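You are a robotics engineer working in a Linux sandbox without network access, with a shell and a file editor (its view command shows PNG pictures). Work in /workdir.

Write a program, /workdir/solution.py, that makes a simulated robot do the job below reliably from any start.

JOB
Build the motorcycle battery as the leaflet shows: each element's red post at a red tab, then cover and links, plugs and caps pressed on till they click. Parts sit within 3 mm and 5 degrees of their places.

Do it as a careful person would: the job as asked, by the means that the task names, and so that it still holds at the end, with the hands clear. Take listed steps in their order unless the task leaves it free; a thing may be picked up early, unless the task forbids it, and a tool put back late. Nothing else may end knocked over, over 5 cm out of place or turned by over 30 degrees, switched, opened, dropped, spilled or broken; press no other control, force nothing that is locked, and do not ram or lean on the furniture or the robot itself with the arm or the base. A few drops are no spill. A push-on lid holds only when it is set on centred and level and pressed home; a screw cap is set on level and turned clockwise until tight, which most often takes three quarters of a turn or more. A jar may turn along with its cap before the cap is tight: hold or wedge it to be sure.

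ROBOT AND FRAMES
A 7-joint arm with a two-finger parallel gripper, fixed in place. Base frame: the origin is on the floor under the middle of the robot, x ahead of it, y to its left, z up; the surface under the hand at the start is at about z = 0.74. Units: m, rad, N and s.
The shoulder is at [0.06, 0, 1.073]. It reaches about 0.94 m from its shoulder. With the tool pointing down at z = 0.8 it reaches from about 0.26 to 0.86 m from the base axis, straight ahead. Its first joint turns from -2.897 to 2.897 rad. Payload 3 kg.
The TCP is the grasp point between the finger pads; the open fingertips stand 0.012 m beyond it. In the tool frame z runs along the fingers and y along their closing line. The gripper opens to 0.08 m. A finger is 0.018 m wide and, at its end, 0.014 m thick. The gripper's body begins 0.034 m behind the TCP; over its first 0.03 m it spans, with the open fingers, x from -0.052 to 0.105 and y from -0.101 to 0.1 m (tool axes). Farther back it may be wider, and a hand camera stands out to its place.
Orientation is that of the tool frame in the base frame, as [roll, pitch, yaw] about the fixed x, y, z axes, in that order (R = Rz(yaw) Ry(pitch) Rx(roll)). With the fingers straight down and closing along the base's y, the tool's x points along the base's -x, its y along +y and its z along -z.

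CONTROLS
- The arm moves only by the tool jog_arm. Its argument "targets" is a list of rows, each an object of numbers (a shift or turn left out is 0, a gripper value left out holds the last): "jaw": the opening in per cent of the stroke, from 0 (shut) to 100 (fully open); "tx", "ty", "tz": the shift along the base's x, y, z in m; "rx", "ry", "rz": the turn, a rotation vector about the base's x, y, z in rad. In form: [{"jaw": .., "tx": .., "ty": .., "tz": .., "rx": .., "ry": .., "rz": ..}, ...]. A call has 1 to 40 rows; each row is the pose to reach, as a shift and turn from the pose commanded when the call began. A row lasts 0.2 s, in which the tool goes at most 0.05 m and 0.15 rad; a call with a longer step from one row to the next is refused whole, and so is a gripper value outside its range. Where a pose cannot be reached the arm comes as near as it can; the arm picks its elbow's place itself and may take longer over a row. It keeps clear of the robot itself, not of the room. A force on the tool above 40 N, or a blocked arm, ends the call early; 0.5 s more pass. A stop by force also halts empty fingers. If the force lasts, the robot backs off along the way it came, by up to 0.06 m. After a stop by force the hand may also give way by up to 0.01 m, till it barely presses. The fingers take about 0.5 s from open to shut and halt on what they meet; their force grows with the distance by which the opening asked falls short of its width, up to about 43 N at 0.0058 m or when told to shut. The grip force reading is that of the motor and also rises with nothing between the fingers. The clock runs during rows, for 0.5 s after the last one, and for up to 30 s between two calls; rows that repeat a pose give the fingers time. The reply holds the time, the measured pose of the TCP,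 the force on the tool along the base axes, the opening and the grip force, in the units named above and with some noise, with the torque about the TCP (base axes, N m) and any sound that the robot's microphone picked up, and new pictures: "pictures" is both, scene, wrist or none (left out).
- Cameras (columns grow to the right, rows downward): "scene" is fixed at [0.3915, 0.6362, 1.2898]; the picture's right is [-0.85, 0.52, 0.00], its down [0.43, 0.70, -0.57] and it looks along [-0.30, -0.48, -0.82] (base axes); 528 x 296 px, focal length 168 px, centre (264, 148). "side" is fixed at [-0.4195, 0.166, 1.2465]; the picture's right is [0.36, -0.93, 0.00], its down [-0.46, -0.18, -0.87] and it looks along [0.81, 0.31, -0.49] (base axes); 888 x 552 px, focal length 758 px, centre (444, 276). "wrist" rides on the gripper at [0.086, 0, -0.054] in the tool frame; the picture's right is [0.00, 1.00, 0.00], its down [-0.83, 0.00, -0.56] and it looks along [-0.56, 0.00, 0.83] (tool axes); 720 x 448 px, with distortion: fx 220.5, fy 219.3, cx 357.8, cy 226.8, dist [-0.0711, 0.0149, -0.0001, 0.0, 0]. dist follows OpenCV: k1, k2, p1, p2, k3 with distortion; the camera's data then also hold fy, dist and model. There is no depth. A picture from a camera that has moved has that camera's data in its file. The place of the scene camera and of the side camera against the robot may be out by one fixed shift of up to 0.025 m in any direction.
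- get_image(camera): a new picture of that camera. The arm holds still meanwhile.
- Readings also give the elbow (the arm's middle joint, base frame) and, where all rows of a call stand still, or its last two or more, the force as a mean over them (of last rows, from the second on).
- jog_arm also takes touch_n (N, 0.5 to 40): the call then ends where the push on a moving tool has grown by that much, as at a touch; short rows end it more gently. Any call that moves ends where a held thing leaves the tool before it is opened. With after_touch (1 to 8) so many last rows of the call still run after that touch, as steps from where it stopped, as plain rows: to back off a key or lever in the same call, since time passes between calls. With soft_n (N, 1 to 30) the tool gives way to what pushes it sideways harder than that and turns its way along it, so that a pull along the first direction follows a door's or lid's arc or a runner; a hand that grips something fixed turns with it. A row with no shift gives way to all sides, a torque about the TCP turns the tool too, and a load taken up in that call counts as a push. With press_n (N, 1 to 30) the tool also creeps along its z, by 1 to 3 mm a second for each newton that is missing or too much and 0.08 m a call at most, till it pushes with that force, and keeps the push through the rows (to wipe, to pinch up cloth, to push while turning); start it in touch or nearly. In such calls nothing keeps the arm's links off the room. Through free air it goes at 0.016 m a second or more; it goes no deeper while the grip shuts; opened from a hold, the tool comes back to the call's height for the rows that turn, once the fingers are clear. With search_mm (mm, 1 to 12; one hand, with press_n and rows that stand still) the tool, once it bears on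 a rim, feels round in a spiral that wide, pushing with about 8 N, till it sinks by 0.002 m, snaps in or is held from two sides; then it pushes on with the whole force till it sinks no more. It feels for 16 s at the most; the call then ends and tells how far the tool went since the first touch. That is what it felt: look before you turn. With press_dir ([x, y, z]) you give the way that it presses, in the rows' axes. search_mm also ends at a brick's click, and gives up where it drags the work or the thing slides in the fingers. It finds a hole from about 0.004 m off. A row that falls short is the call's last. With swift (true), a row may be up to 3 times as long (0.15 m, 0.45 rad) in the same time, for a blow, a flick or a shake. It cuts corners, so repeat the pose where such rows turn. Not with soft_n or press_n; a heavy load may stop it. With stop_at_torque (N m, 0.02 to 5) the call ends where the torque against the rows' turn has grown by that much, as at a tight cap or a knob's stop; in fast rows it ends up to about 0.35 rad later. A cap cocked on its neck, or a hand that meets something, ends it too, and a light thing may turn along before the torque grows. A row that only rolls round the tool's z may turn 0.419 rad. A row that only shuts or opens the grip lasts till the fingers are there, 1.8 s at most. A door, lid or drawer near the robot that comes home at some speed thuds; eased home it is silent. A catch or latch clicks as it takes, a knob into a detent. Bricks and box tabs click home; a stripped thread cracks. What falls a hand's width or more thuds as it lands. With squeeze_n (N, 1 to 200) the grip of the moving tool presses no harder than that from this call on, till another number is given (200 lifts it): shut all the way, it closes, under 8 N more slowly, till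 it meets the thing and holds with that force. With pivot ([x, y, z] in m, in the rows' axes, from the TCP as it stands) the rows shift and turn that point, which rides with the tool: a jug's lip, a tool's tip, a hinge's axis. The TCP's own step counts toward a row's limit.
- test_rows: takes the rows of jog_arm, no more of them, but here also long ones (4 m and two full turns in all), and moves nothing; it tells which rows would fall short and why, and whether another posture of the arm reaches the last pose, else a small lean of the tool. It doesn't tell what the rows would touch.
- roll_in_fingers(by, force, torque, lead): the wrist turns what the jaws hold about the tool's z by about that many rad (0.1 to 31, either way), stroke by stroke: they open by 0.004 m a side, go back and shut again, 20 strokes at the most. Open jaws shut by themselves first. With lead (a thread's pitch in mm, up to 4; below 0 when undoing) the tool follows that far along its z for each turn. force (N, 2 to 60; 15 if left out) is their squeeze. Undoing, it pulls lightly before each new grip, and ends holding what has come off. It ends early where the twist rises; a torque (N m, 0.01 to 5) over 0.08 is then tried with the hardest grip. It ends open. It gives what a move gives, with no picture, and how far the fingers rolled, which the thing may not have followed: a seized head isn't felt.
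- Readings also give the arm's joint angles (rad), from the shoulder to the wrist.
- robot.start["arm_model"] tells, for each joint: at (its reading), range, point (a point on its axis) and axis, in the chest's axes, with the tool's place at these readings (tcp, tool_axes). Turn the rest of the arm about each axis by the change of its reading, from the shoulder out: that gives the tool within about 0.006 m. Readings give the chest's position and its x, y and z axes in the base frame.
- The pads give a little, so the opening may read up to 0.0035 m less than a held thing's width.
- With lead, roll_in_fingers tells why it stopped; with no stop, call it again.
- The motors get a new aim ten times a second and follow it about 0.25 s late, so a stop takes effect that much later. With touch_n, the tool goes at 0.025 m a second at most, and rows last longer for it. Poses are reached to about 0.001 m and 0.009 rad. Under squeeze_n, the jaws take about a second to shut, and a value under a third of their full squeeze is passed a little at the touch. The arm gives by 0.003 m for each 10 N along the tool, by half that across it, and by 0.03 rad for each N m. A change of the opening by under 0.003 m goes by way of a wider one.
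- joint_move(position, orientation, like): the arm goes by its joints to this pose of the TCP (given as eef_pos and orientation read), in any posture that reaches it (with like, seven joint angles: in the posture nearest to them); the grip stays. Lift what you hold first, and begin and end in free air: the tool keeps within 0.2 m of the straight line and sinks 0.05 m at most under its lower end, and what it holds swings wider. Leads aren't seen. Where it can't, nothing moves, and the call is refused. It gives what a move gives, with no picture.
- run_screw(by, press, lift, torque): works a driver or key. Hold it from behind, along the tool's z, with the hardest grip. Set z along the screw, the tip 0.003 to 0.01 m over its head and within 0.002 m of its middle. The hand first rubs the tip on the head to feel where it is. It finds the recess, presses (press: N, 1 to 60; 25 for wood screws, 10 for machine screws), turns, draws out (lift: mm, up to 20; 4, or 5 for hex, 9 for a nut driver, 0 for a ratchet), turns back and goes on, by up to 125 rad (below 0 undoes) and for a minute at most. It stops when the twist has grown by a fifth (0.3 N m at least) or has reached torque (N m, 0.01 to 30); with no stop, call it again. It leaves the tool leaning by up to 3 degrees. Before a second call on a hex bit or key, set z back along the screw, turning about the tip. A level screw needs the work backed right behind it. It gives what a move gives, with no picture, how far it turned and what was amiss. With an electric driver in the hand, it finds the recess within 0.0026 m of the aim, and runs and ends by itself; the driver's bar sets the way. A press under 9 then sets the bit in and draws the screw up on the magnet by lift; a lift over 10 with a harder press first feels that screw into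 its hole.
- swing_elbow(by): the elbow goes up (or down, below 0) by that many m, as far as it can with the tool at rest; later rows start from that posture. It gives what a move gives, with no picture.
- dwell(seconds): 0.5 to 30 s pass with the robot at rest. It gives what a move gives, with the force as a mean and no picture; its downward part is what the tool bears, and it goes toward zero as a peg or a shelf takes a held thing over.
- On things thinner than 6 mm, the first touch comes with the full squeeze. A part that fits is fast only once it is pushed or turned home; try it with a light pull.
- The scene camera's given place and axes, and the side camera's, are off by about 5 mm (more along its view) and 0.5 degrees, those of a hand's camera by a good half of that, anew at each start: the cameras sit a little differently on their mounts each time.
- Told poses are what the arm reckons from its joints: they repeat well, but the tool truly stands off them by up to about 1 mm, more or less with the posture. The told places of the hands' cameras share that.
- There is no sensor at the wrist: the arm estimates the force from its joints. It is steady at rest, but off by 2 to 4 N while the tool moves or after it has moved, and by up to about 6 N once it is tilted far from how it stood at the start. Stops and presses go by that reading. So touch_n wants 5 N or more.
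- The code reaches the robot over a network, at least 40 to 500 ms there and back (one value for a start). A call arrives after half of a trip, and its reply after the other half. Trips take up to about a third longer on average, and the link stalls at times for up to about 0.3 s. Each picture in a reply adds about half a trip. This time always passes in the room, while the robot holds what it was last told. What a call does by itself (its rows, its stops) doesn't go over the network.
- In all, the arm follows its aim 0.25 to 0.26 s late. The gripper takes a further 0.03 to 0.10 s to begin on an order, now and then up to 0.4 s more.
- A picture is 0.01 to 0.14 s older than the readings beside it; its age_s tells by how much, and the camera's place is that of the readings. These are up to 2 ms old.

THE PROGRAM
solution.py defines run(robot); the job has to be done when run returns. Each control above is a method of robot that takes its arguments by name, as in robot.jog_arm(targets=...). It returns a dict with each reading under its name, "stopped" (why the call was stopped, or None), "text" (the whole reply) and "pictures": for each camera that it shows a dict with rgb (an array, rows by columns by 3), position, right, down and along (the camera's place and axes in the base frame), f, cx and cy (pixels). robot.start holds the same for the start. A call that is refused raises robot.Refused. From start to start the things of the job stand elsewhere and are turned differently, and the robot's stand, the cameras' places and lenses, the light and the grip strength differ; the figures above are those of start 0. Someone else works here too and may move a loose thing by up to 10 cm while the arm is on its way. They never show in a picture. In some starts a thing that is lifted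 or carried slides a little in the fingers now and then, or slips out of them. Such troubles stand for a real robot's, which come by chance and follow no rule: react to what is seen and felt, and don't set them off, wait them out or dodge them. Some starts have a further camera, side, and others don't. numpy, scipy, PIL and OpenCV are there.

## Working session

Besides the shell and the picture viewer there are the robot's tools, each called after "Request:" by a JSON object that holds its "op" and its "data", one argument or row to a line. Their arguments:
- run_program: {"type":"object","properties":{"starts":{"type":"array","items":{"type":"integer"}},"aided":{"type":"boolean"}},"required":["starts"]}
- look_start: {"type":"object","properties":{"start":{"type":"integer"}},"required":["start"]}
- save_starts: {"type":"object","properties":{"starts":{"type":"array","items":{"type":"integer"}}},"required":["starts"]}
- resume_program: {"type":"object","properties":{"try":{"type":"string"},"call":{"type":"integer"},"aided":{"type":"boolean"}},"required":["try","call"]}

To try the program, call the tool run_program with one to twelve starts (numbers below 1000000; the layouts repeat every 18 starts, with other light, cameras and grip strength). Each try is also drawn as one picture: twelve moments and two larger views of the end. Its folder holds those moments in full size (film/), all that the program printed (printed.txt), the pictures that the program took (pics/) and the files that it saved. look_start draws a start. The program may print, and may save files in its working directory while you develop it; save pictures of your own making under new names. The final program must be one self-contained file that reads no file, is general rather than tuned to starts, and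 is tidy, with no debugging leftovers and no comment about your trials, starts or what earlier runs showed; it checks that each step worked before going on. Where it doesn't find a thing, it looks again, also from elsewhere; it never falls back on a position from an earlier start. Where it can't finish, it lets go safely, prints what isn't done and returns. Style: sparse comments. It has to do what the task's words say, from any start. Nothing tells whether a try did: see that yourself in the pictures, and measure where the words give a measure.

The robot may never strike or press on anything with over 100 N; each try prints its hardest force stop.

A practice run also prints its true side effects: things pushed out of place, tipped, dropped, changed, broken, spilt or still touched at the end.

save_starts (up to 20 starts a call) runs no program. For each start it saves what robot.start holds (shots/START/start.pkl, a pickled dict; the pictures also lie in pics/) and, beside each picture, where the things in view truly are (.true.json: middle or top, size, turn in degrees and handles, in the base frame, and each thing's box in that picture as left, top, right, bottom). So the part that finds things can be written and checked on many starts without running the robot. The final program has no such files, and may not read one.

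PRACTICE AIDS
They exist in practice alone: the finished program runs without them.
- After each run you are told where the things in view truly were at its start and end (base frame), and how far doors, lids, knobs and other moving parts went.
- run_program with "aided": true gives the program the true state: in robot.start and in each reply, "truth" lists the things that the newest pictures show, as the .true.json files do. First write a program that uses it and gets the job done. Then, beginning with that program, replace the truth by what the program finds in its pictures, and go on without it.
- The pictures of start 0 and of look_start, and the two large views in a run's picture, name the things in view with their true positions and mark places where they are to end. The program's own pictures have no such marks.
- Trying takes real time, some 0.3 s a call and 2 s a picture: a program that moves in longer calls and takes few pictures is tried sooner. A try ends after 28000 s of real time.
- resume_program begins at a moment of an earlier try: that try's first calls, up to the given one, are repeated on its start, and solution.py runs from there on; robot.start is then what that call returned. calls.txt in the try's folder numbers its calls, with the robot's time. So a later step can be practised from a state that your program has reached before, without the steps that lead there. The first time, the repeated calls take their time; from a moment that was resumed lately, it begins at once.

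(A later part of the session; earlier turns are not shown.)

```bash
cd /workdir && cat src/g_job.py; cat dev/hooks.py
```

```text
# ---------------------------------------------------------------- the job

@dataclass(eq=False)
class Seat:
    """A part's place, in the frame of the case (elements, cover) or of the cover (the rest)."""
    name: str
    kind: Kind
    place: np.ndarray


def leaflet_order():
    seats = [Seat(f"element {i + 1}", ELEMENT, shift(CELLS[i], 0, 12) @ turn("z", 180 * (i % 2)))
             for i in (0, 2, 4, 1, 3, 5)]
    seats.append(Seat("cover", COVER, shift(z=RIM - 6)))
    seats += [Seat(f"link {i + 1}-{i + 2}", LINK, shift(CELLS[i] + 16.5, -POST if i % 2 else POST, 15))
              for i in (0, 2, 4, 1, 3)]
    seats += [Seat(cap.name, cap, shift(CELLS[i], -POST, 15)) for cap, i in ((RED_CAP, 0), (BLUE_CAP, 5))]
    # The end plugs go first: with a neighbour in, there is no room for the fingers beside the caps.
    return seats + [Seat(f"plug {i + 1}", PLUG, shift(CELLS[i], 0, 17.3)) for i in (0, 5, 1, 2, 3, 4)]


OVER_CASE = [shift(x, y, z) @ pointing(heading, tilt) for x, y, z, heading, tilt in
             ((0, 0, 220, 90, -20), (10, 0, 200, 0, 0), (0, 20, 165, 90, 0), (-10, 0, 190, 180, 0))]
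SURVEY = ((-270, -10), (-130, -150), (70, -150), (290, -140), (380, -40), (240, 50))
AROUND_RACK = ((-270, -90), (-270, 70), (-370, -10), (-170, -10), (-60, -130), (-60, 120), (60, 0))
BEHIND_CASE = ((-120, 150), (120, 150))
FEELING = [(0, 0)] + [(radius * np.cos(a), radius * np.sin(a))
                      for radius, angles in ((1.4, (0, 180, 90, 270)), (2.5, (0, 180, 60, 240, 120, 300)))
                      for a in np.radians(angles)]


class Job:
    def __init__(self, robot):
        self.arm = Arm(robot)
        self.mount, self.gain = NOMINAL_MOUNT, np.ones(3)
        self.world = self.planner = None
        self.held = self.origin = self.width = None
        self.filled = {}

    # ------------------------------------------------------------ looking

    def view(self, reply=None):
        reply = reply or self.arm.reply
        return View(reply["pictures"]["wrist"], tool_pose(reply), reply["width"], self.mount, self.gain)

    def find_bench(self):
        """Look round for the case, and end over it with all of it in view."""
        arm, start = self.arm, bearing(self.arm.pose[:3, 3])
        lookouts = [turn("z", np.clip(start + swing, -150, 150)) @ shift(520, 0, 1100) @ pointing(0, -10)
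                    for swing in (0, -35, 35, -70, 70, -105, 105)]
        for lookout in [shift(z=max(0, 1100 - arm.pose[2, 3] / MM)) @ arm.pose] + lookouts:
            arm.move(pose(UP * max(0, lookout[2, 3] - arm.pose[2, 3])) @ arm.pose, lookout, opening=WIDE_OPEN, look=True)
            bench = find_case(self.view())
            for _ in range(3):
                if bench is None or not arm.can_reach(bench @ OVER_CASE[0]):
                    break
                arm.move(bench @ OVER_CASE[0], look=True)
                guess, bench = bench, find_case(self.view())
                if bench is not None and distance(guess, bench) < 20 * MM:
                    return bench
        raise Trouble("the case was not found")

    def get_bearings(self):
        """Find the case, measure how the camera sits on the hand, and map the bench."""
        bench, replies = self.find_bench(), [self.arm.reply]
        for tool in OVER_CASE[1:]:
            self.arm.move(bench @ tool, look=True)
            replies.append(self.arm.reply)
        self.mount, bench, support = calibrate([self.view(reply) for reply in replies[1:]], bench)
        if support < 0.5:
            raise Trouble("the pictures of the case don't agree")
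        self.gain = white_balance(self.view(replies[0]), bench)
        views = [self.view(replies[i]) for i in (0, 1, 3)]
        self.world = World(bench, views)
        self.planner = Planner(self.world, self.arm)
        self.world.observe(views[0])

    def look_from(self, tool):
        self.travel(tool, opening=WIDE_OPEN, look=True)
        view = self.view()
        self.world.observe(view)
        return view

    def look_at(self, point, heading=90, slant=False):
        return self.look_from(self.planner.vantage(point, self.mount, heading, slant))

    def survey(self, heading=90, until=lambda: False):
        for x, y in SURVEY:
            if not until():
                self.look_at(carry(self.world.bench, np.array([x, y, 0]) * MM), heading)

    def loose(self, kind):
        """The loose parts of a kind; looks for them, from several sides, if none is known."""
        for heading in (90, 20, 160):
            self.world.upset |= not self.world.of_kind(kind)
            self.survey(heading, until=lambda: self.world.of_kind(kind))
            if kind.cue and not self.world.of_kind(kind):
                self.find_small(kind, self.world.bench[:3, 3], heading)
        if not self.world.of_kind(kind):
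            raise Trouble(f"no {kind.name} was found")
        return self.world.of_kind(kind)

    # ------------------------------------------------------------ moving parts

    def load(self):
        """Points on the held part, in tool axes."""
        if self.held is None:
            return np.zeros((0, 3))
        corners = self.held.kind.shape.hull / MM
        return carry(self.held.pose, box_skin(corners.min(0), corners.max(0), 12) * MM)

    def travel(self, goal, **options):
        """Go up, over everything on the way, and straight down to the goal."""
        here, terrain = self.arm.pose, Terrain(self.world)
        way = np.array([here] + between(here, goal, 10 * MM, 0.06))
        floor = max(self.world.unmapped, 130 * MM * (self.held is None and self.world.missing(ELEMENT)))
        height = max(np.max(way[:, 2, 3] + terrain.lift(way, self.load(), floor)), here[2, 3], goal[2, 3])
        up, over = (pose(UP * (height - T[2, 3])) @ T for T in (here, goal))
        if height > here[2, 3] + 2 * MM:
            self.arm.move(up)
        self.arm.move(*([over, goal] if height > goal[2, 3] + 2 * MM else [goal]), **options)

    def has_grip(self):
        return abs(self.arm.width / MM + 0.5 - self.width) < 2.5

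    def sight(self, seat):
        """Go over a part that suits the seat and find it afresh from there; gives the move to make with it."""
        kind, target = seat.kind, self.target(seat)
        headings = iter((90, 20, 160))
        for _ in range(8):
            move = self.planner.plan(self.loose(kind), target)
            if move is None:
                heading = next(headings, None)
                if heading is None:
                    break
                self.survey(heading)
                for thing in self.world.of_kind(kind):
                    self.look_at(thing.middle, heading)
                continue
            hover = shift(z=60 if kind is ELEMENT else 80) @ move.pick
            hover[2, 3] += max(0, Terrain(self.world).lift([hover], self.load())[0])
            expected = move.thing.middle
            view = self.look_from(hover)
            seen = [other for other in self.world.of_kind(kind)
                    if view in other.views and np.linalg.norm(other.middle - expected) < 15 * MM]
            if not seen:
                if move.thing in self.world.loose:
                    self.world.loose.remove(move.thing)
                view = self.look_at(expected)
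                seen = [other for other in self.world.of_kind(kind)
                        if view in other.views and np.linalg.norm(other.middle - expected) < 5 * MM]
            move = seen and self.planner.plan(seen, target)
            if move:
                return move
        raise Trouble(f"no way was found to take the {kind.name}")

    def haul(self, move):
        arm = self.arm
        self.travel(shift(z=25) @ move.pick, opening=move.width)
        if arm.lower(31 * MM, 10, 1.5 * MM):
            end = pose(move.place[:3, 3] - move.pick[:3, 3]) @ arm.pose
            arm.send([arm.pose] * 3 + between(arm.pose, end, 4 * MM), press_dir=[0, 0, -1],
                     press_n=14 if move.thing.kind is COVER else 24)
            move.thing.pose = pose((arm.pose - move.pick)[:3, 3] * [1, 1, 0]) @ move.thing.pose
            move.thing.views = []
        arm.send([shift(z=15) @ arm.pose])
        self.look_at(move.thing.middle)

    def take(self, move):
        arm, thing = self.arm, move.thing
        self.planner.failed.append(move.pick)
        # The way in is as upright as the pads allow.
        up = unit(UP - move.pick[:3, 1] * move.pick[2, 1])
        up /= up[2]
        start = pose(22 * MM * up) @ move.pick
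        if angle_between(arm.pose, start) > 15 or np.linalg.norm((arm.pose - start)[:2, 3]) > 15 * MM:
            self.travel(shift(z=38) @ start, opening=move.width + OPEN_TO_TAKE)
        arm.settle(start, opening=move.width + OPEN_TO_TAKE)
        arm.lower(arm.pose[2, 3] - move.pick[2, 3], 9, 4 * MM, up)
        if arm.pose[2, 3] - move.pick[2, 3] > 3 * MM:
            raise Trouble(f"the fingers met something on the way down to the {thing.kind.name}")
        arm.grip(0)
        self.width = max(arm.width / MM, 7) if move.way == "pinch" else move.width
        if not self.has_grip():
            arm.grip(move.width + OPEN_TO_TAKE)
            raise Trouble(f"the fingers didn't close on the {thing.kind.name} as they should")
        self.planner.failed.pop()
        self.world.loose.remove(thing)
        self.held, self.origin = Thing(thing.kind, inverse(move.pick) @ thing.pose), thing.pose

    def measure_grip(self, view):
        """Find how the part sits in the fingers, where it may have slid or tipped."""
        shape, pivot = self.held.kind.shape, view.tool
        expected = pivot @ self.held.pose
        spread = (1.5, 0.5, 1.5, 0.5, 2, 0.5 if len(self.held.kind.spins) < 3 else 0)
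        best = fit([view], shape, expected, spread, pivot=pivot)
        for x, z, tip in grid((0, -4, 4), (0, 4, 8), (0, -8, 8, -16, 16)):
            if best[1] < 0.6:
                guess = pivot @ shift(x, 0, z) @ turn("y", tip) @ self.held.pose
                best = max(best, fit([view], shape, guess, spread, pivot=pivot, reaches=(6, 4, 2.5, 1.5)),
                           key=lambda result: result[1] - angle_between(result[0], expected) / 50)
        if best[1] < 0.35 or not self.has_grip():
            raise Trouble(f"the {self.held.kind.name} is not in the fingers as it should be")
        self.held.pose = inverse(pivot) @ best[0]

    def stand_up(self, slip):
        """Turn the fallen element that is held up onto its foot, and stand it in the rack."""
        arm, held = self.arm, self.held
        shares = np.linspace(0, 1, 3 + int(tilt_of(self.origin) / 5))[1:]
        steps = [righting(self.origin, arm.pose, slip, share) for share in shares]
        arm.send([tool for _, tool in steps], touch_n=20)
        self.origin, tool = steps[-1]
        held.pose = inverse(tool) @ self.origin @ shift(z=-3)
        if not self.has_grip():
            self.let_go()
            raise Trouble("the element left the fingers")
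        arm.move(shift(z=25) @ tool, stride=15 * MM)
        self.origin = self.planner.free_pocket(held.pose)
        self.set_down(self.origin)

    def target(self, seat):
        return (self.world.cover.pose if seat.kind.cue else self.world.case) @ seat.place

    def locate_battery(self, view, held=()):
        """Measure the case, or the cover once it is on, anew from this posture of the arm."""
        world = self.world
        shape, T = world.cover.body if world.cover else (CASE, world.case)
        blockers = [thing.body for thing in world.built + world.loose if thing is not world.cover] + list(held)
        T, support, count = fit([view], shape, T, (1.5, 1.5, 1, 0, 0, 0.5), blockers)
        if support > 0.45 and count > 60:
            if world.cover:
                world.cover.pose = T
            else:
                world.case = T

    def take_aim(self, seat, seated):
        """The tool pose that seats the held part, from one picture of both the part and its place.

        seated is the pose that the part is to have, seen from its seat.
        """
        kind = seat.kind
        goal = self.target(seat) @ seated @ inverse(self.held.pose)
        ahead = unit(-goal[:3, 0] * [1, 1, 0]) * {ELEMENT: 45, COVER: 110}.get(kind, 0) * MM
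        sighting = pose(ahead + UP * (kind.entry + 20) * MM) @ goal
        sighting[2, 3] += max(0, Terrain(self.world).lift([sighting], self.load())[0])
        self.travel(sighting, look=True)
        view = self.view()
        self.measure_grip(view)
        self.locate_battery(view, [(kind.shape, view.tool @ self.held.pose)])
        return self.target(seat) @ seated @ inverse(self.held.pose)

    def set_in(self, seat, move):
        """Lower the held part into its seat, feeling round for it if it lands on an edge."""
        kind, arm = seat.kind, self.arm
        seated = inverse(self.target(seat)) @ move.place @ self.held.pose
        stride = {ELEMENT: 5, COVER: 2.5}.get(kind, 1.5) * MM
        for x, y in FEELING:
            goal = self.take_aim(seat, seated)
            aside = unit(goal[:3, 0] * [1, 1, 0]) * x + unit(goal[:3, 1] * [1, 1, 0]) * y
            above = pose((aside + UP * (kind.entry + 4)) * MM) @ goal
            arm.settle(above)
            touched = arm.lower(arm.pose[2, 3] - goal[2, 3] + 9 * MM, 8, stride)
            if not self.has_grip():
                raise Trouble(f"the {kind.name} left the fingers")
            if touched and arm.pose[2, 3] - goal[2, 3] < 3 * MM and (not kind.clicks or self.press_home()):
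                return
            arm.move(pose(UP * (above[2, 3] - arm.pose[2, 3])) @ arm.pose, stride=15 * MM)
        raise Trouble(f"{seat.name} doesn't go into its place")

    def press_home(self):
        for force in (8, 14, 22):
            if not self.arm.heard("snap"):
                self.arm.lower(18 * MM, force, 1 * MM)
        return self.arm.heard("snap")

    def let_go(self):
        thing, self.held = Thing(self.held.kind, self.arm.pose @ self.held.pose), None
        self.arm.grip((self.width if self.has_grip() else self.arm.width / MM) + OPEN_TO_LEAVE)
        self.arm.move(shift(z=30) @ self.arm.pose, stride=20 * MM)
        return thing

    def set_down(self, resting, measure=True):
        """Stand or lay the held part on the table."""
        arm = self.arm
        self.travel(shift(z=60 if measure or self.held.kind.cue else 130) @ resting @ inverse(self.held.pose), look=measure)
        if measure:
            self.measure_grip(self.view())
            arm.settle(shift(z=16 if self.held.kind.cue else 35) @ resting @ inverse(self.held.pose))
        level = (resting @ inverse(self.held.pose))[2, 3]
        # A touch that comes early is tried once more, as it may have been noise.
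        for _ in range(2):
            if arm.pose[2, 3] > level + 4 * MM:
                arm.lower(arm.pose[2, 3] - level + 8 * MM, 6, (1.5 if measure else 3) * MM)
        thing = self.let_go()
        self.world.loose.append(thing)
        self.look_at(thing.middle)

    def shows_seated(self, seat, thing):
        """Whether the newest picture shows the part in its place."""
        view = self.view()
        self.locate_battery(view, [thing.body])
        blockers = [(CASE, self.world.case)] * (seat.kind is ELEMENT)
        blockers += [other.body for other in self.world.built if other.kind is not COVER and other is not thing]
        spread = (2, 2, 0, 0, 0, 2) if len(seat.kind.spins) < 3 else (2, 2, 0, 0, 0, 0)
        T, support, _ = fit([view], seat.kind.shape, self.target(seat), spread, blockers)
        self.debug = support, inverse(self.target(seat)) @ T
        if support > 0.45 and distance(T, self.target(seat)) < 3 * MM:
            thing.pose = T
            return True
        return False

    def fill(self, seat):
        for _ in range(7):
            move = self.sight(seat)
            if move.way == "haul":
                self.haul(move)
                continue
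            self.take(move)
            if move.way == "seat":
                break
            if move.way == "righting":
                self.stand_up(move.slip)
            else:
                self.set_down(move.place @ self.held.pose, measure=move.way == "stopover")
        else:
            raise Trouble(f"the {seat.kind.name} could not be got into a good grip")
        self.set_in(seat, move)
        thing = self.let_go()
        self.arm.move(shift(z=55) @ self.arm.pose, opening=WIDE_OPEN, look=True)
        seen = self.shows_seated(seat, thing)
        self.world.built.append(thing)
        if seat.kind is COVER:
            self.world.cover = thing
        for heading in (20, 160):
            if not seen:
                self.look_at(thing.middle, heading)
                seen = self.shows_seated(seat, thing)
        self.filled[seat] = seen

    def press_loosened(self):
        """If a cap or plug was heard to come loose, press on each until all have clicked again."""
        arm, pressed = self.arm, [thing for thing in self.world.built if thing.kind.clicks]
        for thing in sorted(pressed, key=lambda thing: distance(thing.pose, arm.pose)):
            if arm.clicked < len(pressed):
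                top = thing.pose @ shift(z=thing.kind.shape.hull[:, 2].max() / MM + 12)
                above = pose(top[:3, 3] + 8 * MM * UP) @ pointing(bearing(self.world.bench[:3, 1]))
                self.travel(shift(z=25) @ above, opening=0)
                arm.settle(above)
                self.press_home()
                arm.move(shift(z=40) @ arm.pose)
        return arm.clicked >= len(pressed)

    def recover(self, seat):
        """Put down what is held, and look for what was dropped or missed."""
        world, kind = self.world, seat.kind
        world.upset = True
        if self.held is not None:
            self.arm.grip(0)
            if self.arm.width > 5 * MM:
                self.set_down(self.origin, measure=False)
                return
        spot, self.held = np.r_[self.arm.pose[:2, 3], TABLE], None
        if kind.cue:
            self.find_small(kind, spot)
        else:
            self.find_large(kind, spot)

    def find_small(self, kind, spot, heading=90):
        """Look for a small part, first near a spot; what may lie on other things is looked at from all round."""
        world, examined = self.world, []
        points = [carry(world.bench, np.array([x, y, 0]) * MM) for x, y in SURVEY + BEHIND_CASE]
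        points = [spot, world.bench[:3, 3]] + sorted(points, key=lambda point: np.linalg.norm(point - spot))
        for point in points:
            view = self.look_at(point + UP * RIM * MM * world.over_case(point), heading)
            places = world.doubtful_spots(kind, spot) + world.strange_spots(view, kind)[:2 * world.missing(kind)]
            for place in places:
                if all(np.linalg.norm(place - other) > 20 * MM for other in examined):
                    examined.append(place)
                    world.examine(kind, [self.look_at(place, heading + swing, True) for swing in (0, 120, 240)], place)
            if not world.missing(kind):
                break

    def find_large(self, kind, spot):
        """Look for a dropped part and any that it took along; from high up at first, as it may stand on the case."""
        world, low = self.world, self.world.unmapped
        around = [carry(world.bench, np.array([x, y, 0]) * MM) for x, y in (AROUND_RACK if kind is ELEMENT else SURVEY)]
        around.sort(key=lambda point: np.linalg.norm(point - spot))
        looks = [(spot, heading, 0.24) for heading in (90, 160, 20) if world.over_case(spot, 90)]
        looks += [(point, heading, low) for heading in (90, 160, 20) for point in [spot] + around]
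        try:
            for point, heading, world.unmapped in looks:
                self.look_at(point, heading)
                if not world.missing(kind):
                    break
        finally:
            world.unmapped = low

    def build(self, seats):
        self.get_bearings()
        self.survey()
        for seat in seats:
            for attempt in range(7):
                try:
                    if attempt:
                        self.recover(seat)
                    self.fill(seat)
                    break
                except Trouble as trouble:
                    print(f"{seat.name}: {trouble}")
            else:
                raise Trouble(f"{seat.name} could not be set in")
        if not self.press_loosened():
            print("a cap or plug has come loose")


def run(robot):
    job, seats = Job(robot), leaflet_order()
    try:
        job.build(seats)
    except Trouble as trouble:
        print(f"stopped: {trouble}")
    missing = [seat.name for seat in seats if not job.filled.get(seat)]
    print(f"not done: {', '.join(missing)}" if missing else "the battery is built")


# DEV HOOKS
import re, pickle, time, traceback, io
np.set_printoptions(suppress=True, precision=1, linewidth=200)
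_run = run
_log = open("trace.txt", "w", buffering=1) if __name__ != "offline" else None
_n = [0]; _pics = []; _J = [None]; _t0 = time.time()
def T_(*a): print(*a, file=_log)
def bp(T):
    W = _J[0].world
    if W is None: return (T[:3, 3] * 1000).round(1)
    L = inverse(W.bench) @ T
    return (L[:3, 3] * 1000).round(1)
def tp(T):
    W = _J[0].world
    L = T if W is None else inverse(W.bench) @ T
    return "%s h%.0f t%.0f" % ((L[:3, 3] * 1000).round(1), bearing(L[:3, 1]) - 90, np.degrees(np.arcsin(-L[2, 0])))
def d6(T): return np.r_[T[:3, 3] * 1000, np.degrees(rotvec(T))].round(1)
class Spy:
    def __init__(s, r): s._r = r; s.start = r.start; s.Refused = r.Refused
    def __getattr__(s, name):
        def call(**k):
            l = getattr(s._r, name)(**k); _n[0] += 1
            if name == "test_rows":
                if "every row is in reach" not in l["text"]: T_(_n[0], "test", l["text"][:200].replace("\n", " "))
                return l
            T_(_n[0], "t%.0f/%.0f" % (l["time"], time.time() - _t0), len(k.get("targets", ())), {a: b for a, b in k.items() if a != "targets"} or "", tp(tool_pose(l)), "w%.1f" % (l["width"] * 1000), "F", np.array(l["wrist_force"]), re.sub(r"stopped in row (\d+): the force on the tool changed by as much.*", r"touch\1", l["stopped"] or ""), l.get("heard") or "")
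            if l.get("pictures"):
                l["n"] = _n[0]
                _pics.append({a: ({c: {x: y for x, y in p.items() if x != "rgb"} for c, p in b.items()} if a == "pictures" else b) for a, b in l.items()})
                cv2.imwrite("v%04d.png" % _n[0], np.ascontiguousarray(l["pictures"]["wrist"]["rgb"][..., ::-1]))
            return l
        return call
def wrap(cls, name, after):
    f = getattr(cls, name)
    def g(s, *a, **k):
        t = time.process_time(); r = f(s, *a, **k); after(s, r, a, time.process_time() - t); return r
    setattr(cls, name, g)
_states = {}
def state():
    J = _J[0]; W = J.world
    return dict(mount=J.mount, gain=J.gain, bench=W.bench, case=W.case, edge=W.front_edge, tape=W.tape, holes=W.holes, fix=[({id(CASE): "CASE", id(NEST): "NEST", id(NEXT_STATION): "NEXT_STATION", id(LEAFLET): "LEAFLET", id(STRIP): "STRIP", id(POCKET): "POCKET"}[id(s)], T) for s, T in W.fixtures],
                loose=[(t.kind.name, t.pose) for t in W.loose], perched=[t.perched for t in W.loose], built=[(t.kind.name, t.pose) for t in W.built], held=J.held and (J.held.kind.name, J.held.pose))
def _obs(s, r, a, t):
    T_("   saw", [len(s.of_kind(k)) for k in (ELEMENT, COVER, LINK, PLUG, RED_CAP, BLUE_CAP)], "cpu%.1f" % t); _states[_n[0]] = state()
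wrap(World, "observe", _obs)
wrap(Planner, "plan", lambda s, r, a, t: T_("   plan none") if r is None else T_("   plan", r.thing.kind.name, bp(pose(r.thing.middle)), "up%.0f" % r.thing.pose[2, 2], "cost%.1f" % r.cost, "pick", tp(r.pick), "place", tp(r.place), r.way, "cpu%.1f" % t))
_mg = Job.measure_grip
def _mg2(s, view, *a):
    b = s.held.pose; _states[_n[0]] = state(); _mg(s, view, *a)
    T_("   grip", d6(s.held.pose @ inverse(b)), "sup%.2f" % fit([view], s.held.kind.shape, view.tool @ s.held.pose, (.1, 0, 0, 0, 0, 0), reaches=(1.5,))[1]); _states[_n[0]] = state()
Job.measure_grip = _mg2
wrap(Job, "locate_battery", lambda s, r, a, t: T_("   battery", d6(inverse(s.world.bench) @ (s.world.cover.pose if s.world.cover else s.world.case))))
wrap(Job, "take_aim", lambda s, r, a, t: T_("   aim", tp(r)))
def _seated(s, r, a, t):
    T_("   SEATED" if r else "   NOT SEATED", a[0].name, "sup%.2f" % s.debug[0], d6(s.debug[1])); _states[_n[0]] = state()
wrap(Job, "shows_seated", _seated)
wrap(Job, "get_bearings", lambda s, r, a, t: T_("   mount", d6(inverse(NOMINAL_MOUNT) @ s.mount), "bench", d6(s.world.bench), "edge", s.world.front_edge, s.world.tape, [(d6(T), round(x, 2)) for T, x in getattr(s.world, "debug", [])]))
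wrap(World, "examine", lambda s, r, a, t: (T_("   EXAMINE", a[0].name, bp(pose(a[2])), "sup%.2f n%d ev%.2f" % s.debug[:3], [(bp(pose(x.middle)).tolist(), round(tilt_of(x.pose))) for x in s.loose if x.perched], "cpu%.1f" % t), _exam.append((_n[0], a[0].name, a[2]))))
_exam = []
wrap(Job, "__init__", lambda s, r, a, t: _J.__setitem__(0, s))
_print = print
def print(*a, **k):
    _print(*a, **k)
    if "file" not in k:
        _print("!!", *a, file=_log); pickle.dump((_pics, _states), open("log.pkl", "wb"))
def run(robot):
    try:
        _run(Spy(robot))
    except Exception:
        print(traceback.format_exc()[-900:])
    finally:
        pickle.dump((_pics, _states), open("log.pkl", "wb")); print("calls", _n[0], "real %.0f s cpu %.0f mem %d" % (time.time() - _t0, time.process_time(), __import__("resource").getrusage(0).ru_maxrss // 1000))

if RES:
    def _resumed(s):
        _, st = pickle.load(open("/workdir/runs/%s/log.pkl" % RES.split(":")[0], "rb"))
        st = st[max(k for k in st if k <= int(RES.split(":")[1]))]
        K = {k.name: k for k in (ELEMENT, COVER) + SMALL_KINDS}
        W = s.world = World.__new__(World); s.mount, s.gain = st["mount"], st["gain"]
        W.bench, W.case, W.front_edge, W.holes, W.tape = st["bench"], st["case"], st["edge"], st["holes"], st["tape"]
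        W.fixtures = [(globals()[k], T) for k, T in st["fix"]]; W.loose = [Thing(K[k], T) for k, T in st["loose"]]; W.built = [Thing(K[k], T) for k, T in st["built"]]
        W.unmapped = .03; W.upset = False; W.cover = next((t for t in W.built if t.kind is COVER), None); s.planner = Planner(W, s.arm)
        s.arm.clicked = sum(t.kind.clicks for t in W.built); _states[0] = state()
    Job.get_bearings = _resumed
    _fill = Job.fill; _sv = Job.survey
    def _survey(s, *a, **k):
        if a or k: _sv(s, *a, **k)
    Job.survey = _survey
    def _fill2(s, seat):
        if len(s.filled) < len(s.world.built): s.filled[seat] = True
        else: _fill(s, seat)
    Job.fill = _fill2
if LAST:
    _lo = leaflet_order
    leaflet_order = lambda: _lo()[:LAST]
if DROP:
    import random as _random
    _move = Arm.move; _rng = _random.Random()
    _dropped = []
    def _move2(s, *goals, **k):
        J = _J[0]; h = J.held
        if h is not None and re.search(DROPKIND, h.kind.name) and _dropped.count(len(J.world.built)) < 1 and "stride" not in k and _rng.random() < DROP:
            way = between(s.pose, goals[0], 5 * MM); T = _rng.choice(way)
            _move(s, T); _dropped.append(len(J.world.built))
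            s.send([s.pose] * 4, min(80, J.width + 12)); s.send([shift(z=30) @ s.pose], 0)
            T_("!! DEV DROP", h.kind.name, "from", bp(T @ h.pose)); raise Trouble("dev drop")
        _move(s, *goals, **k)
    Arm.move = _move2
if RES and LAST == 6:
    _build = Job.get_bearings
    def _gb(s):
        _build(s); s.find_large(ELEMENT, np.r_[s.arm.pose[:2, 3], TABLE])
    Job.get_bearings = _gb
```

```bash
cd /workdir && cat dev/tr.sh; cat dev/lg.py; cat dev/exp_stray.py; for s in 22 27; do echo == $s; grep -n -E '^!!|EXAMINE|plan|SEATED|grip' runs/023_start$s/trace.txt | cut -c1-170 | awk '/SEATED cover/{f=1} f' | head -60; done
```

```text
#!/bin/bash
cut -c1-${W:-165} /workdir/runs/$1*/trace.txt | sed 's/stopped in row/row/; s/: the held thing left the tool.*/ LEFT/; s/{.pictures.: .wrist.}/PIC/; s/ cpu[0-9.]*$//; s/\([0-9]\) t\([0-9]*\)\/[0-9]*/\1 t\2/; s/  */ /g' | grep -v "saw\|^ battery"
"""load a run of the full program: view(n), world state(n)"""
import sys,time; sys.path.insert(0,'/workdir/dev')
from dv import *
G=globals(); src(G,'a_','b_','c_','d_','e_','f_','g_')
KINDS={k.name:k for k in (ELEMENT,COVER)+SMALL_KINDS}
class Run:
    def __init__(s,name):
        s.d=sorted(glob.glob(f'/workdir/runs/{name}*'),key=len)[0]
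        p,s.states=pickle.load(open(s.d+'/log.pkl','rb')); s.pics={l['n']:l for l in p}
    def state(s,n): return s.states[max([k for k in s.states if k<=n] or [min(s.states)])]
    def reply(s,n):
        l=s.pics[n]; l['pictures']['wrist']['rgb']=cv2.imread(s.d+'/v%04d.png'%n)[...,::-1]; return l
    def view(s,n):
        l=s.reply(n); st=s.state(max(n,6)); return View(l['pictures']['wrist'],tool_pose(l),l['width'],st['mount'],st['gain'])
    def world(s,n):
        st=s.state(n); W=World.__new__(World); W.bench,W.case,W.front_edge,W.holes=st['bench'],st['case'],st['edge'],st['holes']
        W.fixtures=[(G[k],T) for k,T in st['fix']]; W.loose=[Thing(KINDS[k],T) for k,T in st['loose']]; W.built=[Thing(KINDS[k],T) for k,T in st['built']]
        W.tape=st.get("tape",435); W.unmapped=.03; W.upset=True; W.cover=next((t for t in W.built if t.kind is COVER),None); return W
    def held(s,n):
        h=s.state(n)['held']; return h and Thing(KINDS[h[0]],h[1])
def draw(v,bodies,col=(255,0,255),im=None):
    im=np.ascontiguousarray(v.rgb.clip(0,255).astype(np.uint8)) if im is None else im
    for s,T in bodies:
        if not len(s.points): continue
        i,_,_=visible_edges(v,s,T,[])
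        for p in v.project(carry(T,s.points[i])): cv2.circle(im,tuple((p*16).astype(int).tolist()),6,col,-1,cv2.LINE_AA,4)
    return im
def ov(view,items,size=480,pad=12,box=None,reach=1.5,gamma=1):
    F=[(find_edges(view,s,T,b,reach),T) for s,T,b in items]
    px=np.vstack([view.project(carry(T,f[0])) for f,T in F]); st=np.concatenate([f[3] for f,T in F]); got=np.vstack([f[1] for f,T in F])
    if box is None:
        if not len(px): return np.zeros((size,size,3),np.uint8)
        lo=np.maximum(px.min(0)-pad,0).astype(int);hi=np.minimum(px.max(0)+pad,view.size).astype(int)
    else: lo,hi=np.array(box[:2]),np.array(box[2:])
    k=size/max(hi-lo)
    im=cv2.resize(255*(view.rgb[lo[1]:hi[1],lo[0]:hi[0]]/255)**gamma,None,fx=k,fy=k,interpolation=cv2.INTER_CUBIC).clip(0,255).astype(np.uint8)
    for p,s,q in zip(px,st,got):
        ok=s>0.3 and np.linalg.norm(p-q)<0.8
        cv2.circle(im,tuple((((p-lo+.5)*k-.5)*16).astype(int).tolist()),20,(0,255,0) if ok else (255,0,255),-1,cv2.LINE_AA,4)
    return im
def d6(T): return np.r_[T[:3, 3] * 1000, np.degrees(rotvec(T))].round(1)

import random as _r
_rng = _r.Random(); _aim = Job.take_aim; _done = set()
_spots = dict(bat=lambda: (_rng.uniform(-80, 80), _rng.uniform(-35, 35)), nest=lambda: _rng.choice([(_rng.uniform(-120, 120), -68), (_rng.choice([-120, 120]), _rng.uniform(-60, 60))]),
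              strip=lambda: (_rng.uniform(10, 240), -135 + _rng.uniform(-8, 8)), rack=lambda: (_rng.uniform(-330, -180), _rng.uniform(-110, 60)))
def _aim2(s, seat, seated):
    if seat.kind.cue and seat.name not in _done and _rng.random() < 0.7:
        _done.add(seat.name); W = s.world
        cat = _rng.choice(["bat", "bat", "bat", "nest", "strip", "strip", "rack"]); x, y = _spots[cat]()
        spot = carry(W.bench, np.array([x, y, 0]) * MM); mid = carry(s.arm.pose @ s.held.pose, s.held.kind.shape.middle)
        goal = pose(np.r_[(spot - mid)[:2], TABLE + 0.035 - mid[2]]) @ s.arm.pose
        goal[2, 3] += max(0, Terrain(W).lift([goal], s.load())[0] - 0.006)
        if s.arm.can_reach(shift(z=100) @ goal, goal):
            s.travel(goal); s.arm.grip(s.width + 12); s.arm.move(shift(z=40) @ s.arm.pose)
            T_("!! STRAY", seat.kind.name, cat, round(x), round(y)); raise Trouble("dev drop")
    _done.add(seat.name)
    return _aim(s, seat, seated)
Job.take_aim = _aim2
== 22
229:   SEATED cover sup0.90 [ 0.5  0.1  0.   0.   0.  -0.3]
230:   plan link [224.5 -35.1  11.5] up1 cost1.1 pick [224.5 -35.1  24.5] h-270 t0 place [-65.7  26.5 138.6] h-180 t0 seat cpu1.2
233:   plan link [224.3 -35.1  11.5] up1 cost0.9 pick [224.3 -35.1  24.5] h90 t0 place [-65.7  26.5 138.6] h-180 t0 seat cpu0.2
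239:   grip [-0.7  0.   1.1 -0.  -0.3 -0. ] sup0.82
248:   SEATED link 1-2 sup0.84 [-0.1  0.5  0.   0.   0.   0.7]
249:   plan link [280.8 -58.4  11.5] up1 cost1.4 pick [280.8 -58.4  24.5] h90 t5 place [  0.5  26.2 138.6] h-180 t5 seat cpu0.6
252:   plan link [280.4 -58.4  11.5] up1 cost1.2 pick [280.4 -58.4  24.5] h90 t5 place [  0.5  26.2 138.6] h-180 t5 seat cpu0.2
261:!! STRAY link bat -30 -8
262:!! link 3-4: dev drop
275:   EXAMINE link [-32.5  -7.1 135. ] sup0.26 n304 ev0.42 [] cpu2.9
287:   EXAMINE link [-130.9 -239.9    9. ] sup0.06 n383 ev-0.09 [] cpu2.7
300:   EXAMINE link [-66.5 -59.5  78. ] sup0.37 n51 ev0.00 [] cpu2.9
314:   EXAMINE link [-434.3   86.     9. ] sup0.03 n431 ev0.00 [] cpu2.8
324:   EXAMINE link [-88.9   2.5 135. ] sup0.14 n309 ev0.29 [] cpu3.4
336:   EXAMINE link [ 83.4  -5.7 135. ] sup0.13 n181 ev0.00 [] cpu3.9
351:   EXAMINE link [106.  -12.6 132. ] sup0.15 n293 ev0.00 [] cpu2.6
363:   EXAMINE link [-22.9 -60.4  72. ] sup0.15 n207 ev0.00 [] cpu3.9
372:   EXAMINE link [ -2.9 -59.2  72. ] sup0.18 n209 ev0.00 [] cpu4.0
375:   plan link [372.2 -91.   11.5] up1 cost3.2 pick [372.2 -91.   26. ] h77 t15 place [  0.5  26.2 140.1] h-180 t15 seat cpu0.5
378:   plan link [372.1 -90.7  11.5] up1 cost3.3 pick [372.1 -90.7  26. ] h77 t15 place [  0.5  26.2 140.1] h-180 t15 seat cpu0.2
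384:   grip [ 0.4 -0.  -0.3  0.  -0.4 -0. ] sup0.58
393:   SEATED link 3-4 sup0.82 [-0.6  0.6  0.   0.   0.   0.1]
394:   plan link [170.7 -57.   11.5] up1 cost11.4 pick [174.9 -63.3  16. ] h-236 t0 place [ 165.6 -211.    16. ] h-222 t0 stopover cpu2.8
397:   plan link [170.6 -57.1  11.5] up1 cost11.3 pick [174.7 -63.3  16. ] h-237 t0 place [ 165.6 -211.    16. ] h-222 t0 stopover cpu3.8
402:!! link 5-6: stopped in row 4: the held thing left the tool; the commanded pose is now the measured one
416:   EXAMINE link [-23.5 -23.  132. ] sup0.75 n472 ev0.74 [([-34.4, 4.3, 136.8], 0)] cpu4.2
425:   EXAMINE link [-14.5 -63.8  90. ] sup0.44 n132 ev-0.40 [([-34.6, 4.2, 136.9], 0)] cpu4.2
426:   plan link [-34.6   4.2 136.9] up1 cost1.2 pick [-34.7   4.2 149.9] h-270 t5 place [ 66.3  25.7 138.6] h-180 t5 seat cpu0.3
430:   plan link [-34.4   4.4 136.8] up1 cost1.0 pick [-34.5   4.4 149.8] h-270 t5 place [ 66.3  25.7 138.6] h-180 t5 seat cpu0.3
438:!! STRAY link nest -8 -68
439:!! link 5-6: dev drop
444:   plan link [158.  -68.8   8.4] up0 cost23.7 pick [163.1 -74.4  15.9] h-228 t0 place [-356.2 -169.5   15.9] h-120 t0 stopover cpu5.9
448:   plan link [157.7 -69.    8.4] up0 cost23.7 pick [162.8 -74.5  15.9] h-227 t5 place [-356.2 -169.5   15.9] h-120 t5 stopover cpu2.8
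454:   grip [-0.4  0.  -0.8  0.   0.4 -0. ] sup0.67
462:   plan link [-360.7 -176.1    8.4] up0 cost15.2 pick [-359.9 -174.8   15.9] h-120 t-35 place [ 158.5 -208.1   15.8] h54 t30 stopover cpu3.8
465:   plan link [-360.6 -176.     8.4] up0 cost14.8 pick [-359.8 -174.7   15.9] h-120 t-35 place [ 158.5 -208.1   15.8] h54 t30 stopover cpu2.7
472:!! link 5-6: the link is not in the fingers as it should be
483:   plan link [-360.3 -174.9    8.4] up0 cost15.2 pick [-359.5 -173.6   15.9] h-120 t-35 place [ 158.5 -208.1   15.8] h54 t30 stopover cpu2.7
486:   plan link [-360.1 -175.2    8.4] up0 cost14.8 pick [-359.3 -173.9   15.9] h-120 t-35 place [ 158.5 -208.1   15.8] h54 t30 stopover cpu2.7
493:!! link 5-6: the link is not in the fingers as it should be
504:   plan link [-359.9 -173.8    8.4] up0 cost15.2 pick [-359.1 -172.5   15.9] h-121 t-35 place [ 158.5 -208.1   15.8] h54 t30 stopover cpu3.0
507:   plan link [-359.5 -174.     8.4] up0 cost14.8 pick [-358.7 -172.7   15.9] h-120 t-35 place [ 158.5 -208.1   15.8] h54 t30 stopover cpu3.1
512:!! link 5-6: stopped in row 4: the held thing left the tool; the commanded pose is now the measured one
523:   EXAMINE link [-366.3 -147.6   11.5] sup0.76 n480 ev-0.16 [([-367.0, -149.4, 14.0], 20)] cpu2.9
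524:   plan link [-367.  -149.4   14. ] up1 cost10.2 pick [-367.6 -149.8   15.9] h-145 t-15 place [-220.  -206.    13.5] h90 t5 stopover cpu3.0
528:   plan link [-366.9 -149.5   14.1] up1 cost9.9 pick [-367.5 -149.8   16. ] h-145 t-14 place [-220.  -206.    13.5] h90 t5 stopover cpu2.9
534:   grip [-0.7 -0.   0.5 -0.1  0.2  0.2] sup0.77
542:   plan link [-220.  -205.8   11.5] up1 cost1.1 pick [-220.  -205.8   24.5] h-180 t0 place [ 66.3  25.7 138.6] h-180 t0 seat cpu0.5
545:   plan link [-220.  -205.9   11.5] up1 cost0.9 pick [-220.  -205.9   24.5] h-180 t0 place [ 66.3  25.7 138.6] h-180 t0 seat cpu0.2
553:   grip [-0.4  0.   0.9 -0.  -0.   0. ] sup0.69
562:   SEATED link 5-6 sup0.87 [-0.2  0.1  0.   0.   0.   0.5]
563:   plan link [ -50.5 -113.5    8.4] up0 cost29.7 pick [ -56.2 -118.4   15.9] h-139 t-30 place [-363.7 -182.5   15.9] h-120 t-30 stopover cpu2.6
566:   plan link [ -50.2 -114.9    8.4] up0 cost29.6 pick [ -55.8 -119.8   15.9] h-139 t-30 place [-363.7 -182.5   15.9] h-120 t-30 stopover cpu2.4
574:   grip [ 0.4  0.1  0.7 -0.3 -0.5  0.3] sup0.68
576:!! link 2-3: stopped in row 7: the held thing left the tool; the commanded pose is now the measured one
581:   plan link [-369.4 -182.9    8.4] up0 cost15.7 pick [-369.9 -184.3   15.9] h71 t-25 place [ 140.  -208.6   15.8] h-270 t40 stopover cpu2.4
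584:   plan link [-369.6 -183.6    8.4] up0 cost15.7 pick [-370.1 -185.    15.9] h70 t-25 place [ 140.  -208.6   15.8] h-270 t40 stopover cpu2.9
590:   grip [-0.2  0.  -0.5 -0.2  2.   0.1] sup0.60
598:   plan link [ 139.4 -208.2   11.5] up1 cost1.4 pick [ 139.4 -208.2   26. ] h-179 t0 place [-33.1 -26.  139.7] h-181 t0 seat cpu0.4
601:   plan link [ 139.8 -207.5   11.5] up1 cost1.2 pick [ 139.8 -207.5   26. ] h-180 t0 place [-33.1 -26.  139.7] h-181 t0 seat cpu0.3
== 27
170:   SEATED cover sup0.92 [0.3 0.2 0.  0.  0.  0. ]
171:   plan link [237.2 -49.8  11.5] up1 cost1.0 pick [237.2 -49.8  24.5] h-258 t0 place [-65.5  26.4 138.4] h-180 t0 seat cpu1.2
174:   plan link [237.5 -49.1  11.5] up1 cost0.8 pick [237.5 -49.1  24.5] h-258 t0 place [-65.5  26.4 138.4] h-180 t0 seat cpu0.3
182:!! STRAY link nest -120 52
183:!! link 1-2: dev drop
195:   EXAMINE link [-228.1   19.6   33. ] sup0.24 n363 ev-0.37 [] cpu2.1
207:   EXAMINE link [ 61.5  -2.7 132. ] sup0.10 n109 ev0.00 [] cpu2.7
216:   EXAMINE link [ 15.2  -1.3 132. ] sup0.30 n138 ev0.00 [] cpu3.0
238:   EXAMINE link [-104.7  -63.7  108. ] sup0.28 n93 ev0.01 [] cpu2.9
250:   EXAMINE link [102.4 -17.9 132. ] sup0.26 n119 ev0.00 [] cpu2.7
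255:   plan link [352.5 -62.7  11.5] up1 cost1.4 pick [352.5 -62.7  24.5] h7 t5 place [-65.5  26.4 138.4] h-180 t5 seat cpu0.6
258:   plan link [352.8 -62.9  11.5] up1 cost1.3 pick [352.8 -62.9  24.5] h7 t5 place [-65.5  26.4 138.4] h-180 t5 seat cpu0.2
265:   grip [-0.3  0.1  0.3 -0.  -0.3 -0. ] sup0.80
275:   SEATED link 1-2 sup0.92 [-1.3  0.3  0.   0.   0.   0.2]
276:   plan link [170.4 -29.9  11.5] up1 cost1.9 pick [170.4 -29.9  26. ] h-226 t10 place [  0.9  26.3 140.3] h-180 t10 seat cpu0.5
279:   plan link [171.2 -29.8  11.5] up1 cost2.4 pick [171.2 -29.8  26. ] h-227 t15 place [  0.9  26.3 140.3] h-180 t15 seat cpu0.3
287:!! STRAY link nest 43 -68
288:!! link 3-4: dev drop
301:   EXAMINE link [ 71.6 -20.1 132. ] sup0.11 n142 ev0.00 [] cpu2.9
313:   EXAMINE link [ 61.4  -2.7 135. ] sup0.17 n199 ev0.00 [] cpu2.9
322:   EXAMINE link [-226.8   17.8   33. ] sup0.20 n457 ev-0.20 [] cpu2.4
335:   EXAMINE link [-106.7  -61.4  105. ] sup0.24 n87 ev0.01 [] cpu2.9
350:   EXAMINE link [103.8 -18.1 132. ] sup0.24 n118 ev0.00 [] cpu2.7
364:   plan link [330.6 -14.9  11.5] up1 cost1.7 pick [330.6 -14.9  26. ] h35 t10 place [  0.9  26.3 140.3] h-180 t10 seat cpu0.5
367:   plan link [330.9 -14.5  11.5] up1 cost1.7 pick [330.9 -14.5  26. ] h35 t10 place [  0.9  26.3 140.3] h-180 t10 seat cpu0.4
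373:!! link 3-4: stopped in row 6: the held thing left the tool; the commanded pose is now the measured one
386:   EXAMINE link [105.3 -19.  123. ] sup0.29 n98 ev-0.48 [] cpu3.6
395:   EXAMINE link [293.5 -12.9   9. ] sup0.51 n421 ev0.13 [] cpu2.6
407:   EXAMINE link [ 54.1  -3.1 135. ] sup0.14 n315 ev0.00 [] cpu3.2
416:   EXAMINE link [-230.1   21.9   33. ] sup0.20 n327 ev-0.16 [] cpu4.1
439:   plan link [163.   74.6  11.5] up1 cost1.8 pick [163.   74.6  24.5] h74 t0 place [  0.9  26.3 138.8] h-180 t0 seat cpu0.5
443:   plan link [163.   74.3  11.5] up1 cost1.8 pick [163.   74.3  24.5] h74 t0 place [  0.9  26.3 138.8] h-180 t0 seat cpu0.3
451:   grip [ 0.2  0.1 -0.3 -0.  -0.8 -0. ] sup0.76
461:   SEATED link 3-4 sup0.94 [-0.5  0.   0.   0.   0.   0.1]
462:   plan link [294.4 -20.6   8.4] up0 cost15.2 pick [294.1 -19.1  15.9] h-260 t25 place [ 378.1 -204.3   15.8] h-222 t-40 stopover cpu2.7
465:   plan link [293.   -6.4   8.4] up0 cost18.7 pick [293.1  -7.9  15.9] h-264 t-10 place [ 380.  -208.6   15.8] h90 t55 stopover cpu3.2
472:!! link 5-6: the link is not in the fingers as it should be
482:   plan link [-43.2 -89.4  11.5] up1 cost50.9 pick [-43.2 -93.5  25.4] h90 t20 place [ 357.1 -178.9   25.4] h45 t20 pinch cpu5.9
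488:   plan link [-40.9 -87.7  11.5] up1 cost51.0 pick [-40.9 -91.8  22.4] h90 t20 place [ 357.1 -178.9   22.4] h45 t20 pinch cpu4.2
501:   plan link [ 361.4 -177.7   11.5] up1 cost0.9 pick [ 361.4 -177.7   24.5] h-235 t0 place [ 66.6  26.2 138.4] h-180 t0 seat cpu0.5
504:   plan link [ 357.3 -178.    11.5] up1 cost0.9 pick [ 357.3 -178.    24.5] h-226 t0 place [ 66.6  26.2 138.4] h-180 t0 seat cpu0.3
511:   grip [ 1.9 -0.1  0.7  0.  -0.2  0. ] sup0.33
522:   SEATED link 5-6 sup0.59 [ 2.  -0.2  0.   0.   0.   0.4]
523:   plan link [294.8 -22.3   8.4] up0 cost53.3 pick [299.  -15.2  14.7] h60 t5 place [300.  -87.8  14.7] h90 t5 pinch cpu4.3
526:   plan link [295.1 -21.9   8.4] up0 cost53.3 pick [299.2 -14.8  14.7] h60 t5 place [300.  -87.8  14.7] h90 t5 pinch cpu3.4
538:   plan link [ 308.2 -107.2    8.4] up0 cost16.5 pick [ 306.7 -107.2   15.9] h0 t-15 place [ 198.5 -208.1   15.8] h54 t50 stopover cpu2.0
541:   plan link [ 308.2 -107.     8.4] up0 cost16.3 pick [ 306.7 -107.    15.9] h-0 t-15 place [ 198.5 -208.1   15.8] h54 t50 stopover cpu1.9
547:!! link 2-3: the link is not in the fingers as it should be
557:   plan link [ 307.4 -107.5    8.4] up0 cost16.5 pick [ 305.9 -107.5   15.9] h1 t-15 place [ 198.5 -208.1   15.8] h54 t50 stopover cpu2.2
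560:   plan link [ 308.  -107.     8.4] up0 cost16.3 pick [ 306.5 -107.    15.9] h0 t-15 place [ 198.5 -208.1   15.8] h54 t50 stopover cpu2.2
567:!! link 2-3: the link is not in the fingers as it should be
577:   plan link [ 307.6 -106.6    8.4] up0 cost16.5 pick [ 306.1 -106.7   15.9] h1 t-15 place [ 198.5 -208.1   15.8] h54 t50 stopover cpu1.9
580:   plan link [ 307.9 -106.7    8.4] up0 cost16.3 pick [ 306.4 -106.7   15.9] h0 t-15 place [ 198.5 -208.1   15.8] h54 t50 stopover cpu2.4
587:!! link 2-3: the link is not in the fingers as it should be
597:   plan link [ 307.5 -106.7    8.4] up0 cost16.5 pick [ 306.  -106.7   15.9] h1 t-15 place [ 198.5 -208.1   15.8] h54 t50 stopover cpu2.0
600:   plan link [ 307.7 -106.4    8.4] up0 cost16.3 pick [ 306.2 -106.5   15.9] h1 t-15 place [ 198.5 -208.1   15.8] h54 t50 stopover cpu2.1
606:!! link 2-3: the link is not in the fingers as it should be
616:   plan link [ 307.5 -106.4    8.4] up0 cost16.5 pick [ 306.  -106.4   15.9] h1 t-15 place [ 198.5 -208.1   15.8] h54 t50 stopover cpu2.1
619:   plan link [ 307.9 -106.3    8.4] up0 cost16.3 pick [ 306.4 -106.3   15.9] h1 t-15 place [ 198.5 -208.1   15.8] h54 t50 stopover cpu1.5
626:!! link 2-3: the link is not in the fingers as it should be
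```

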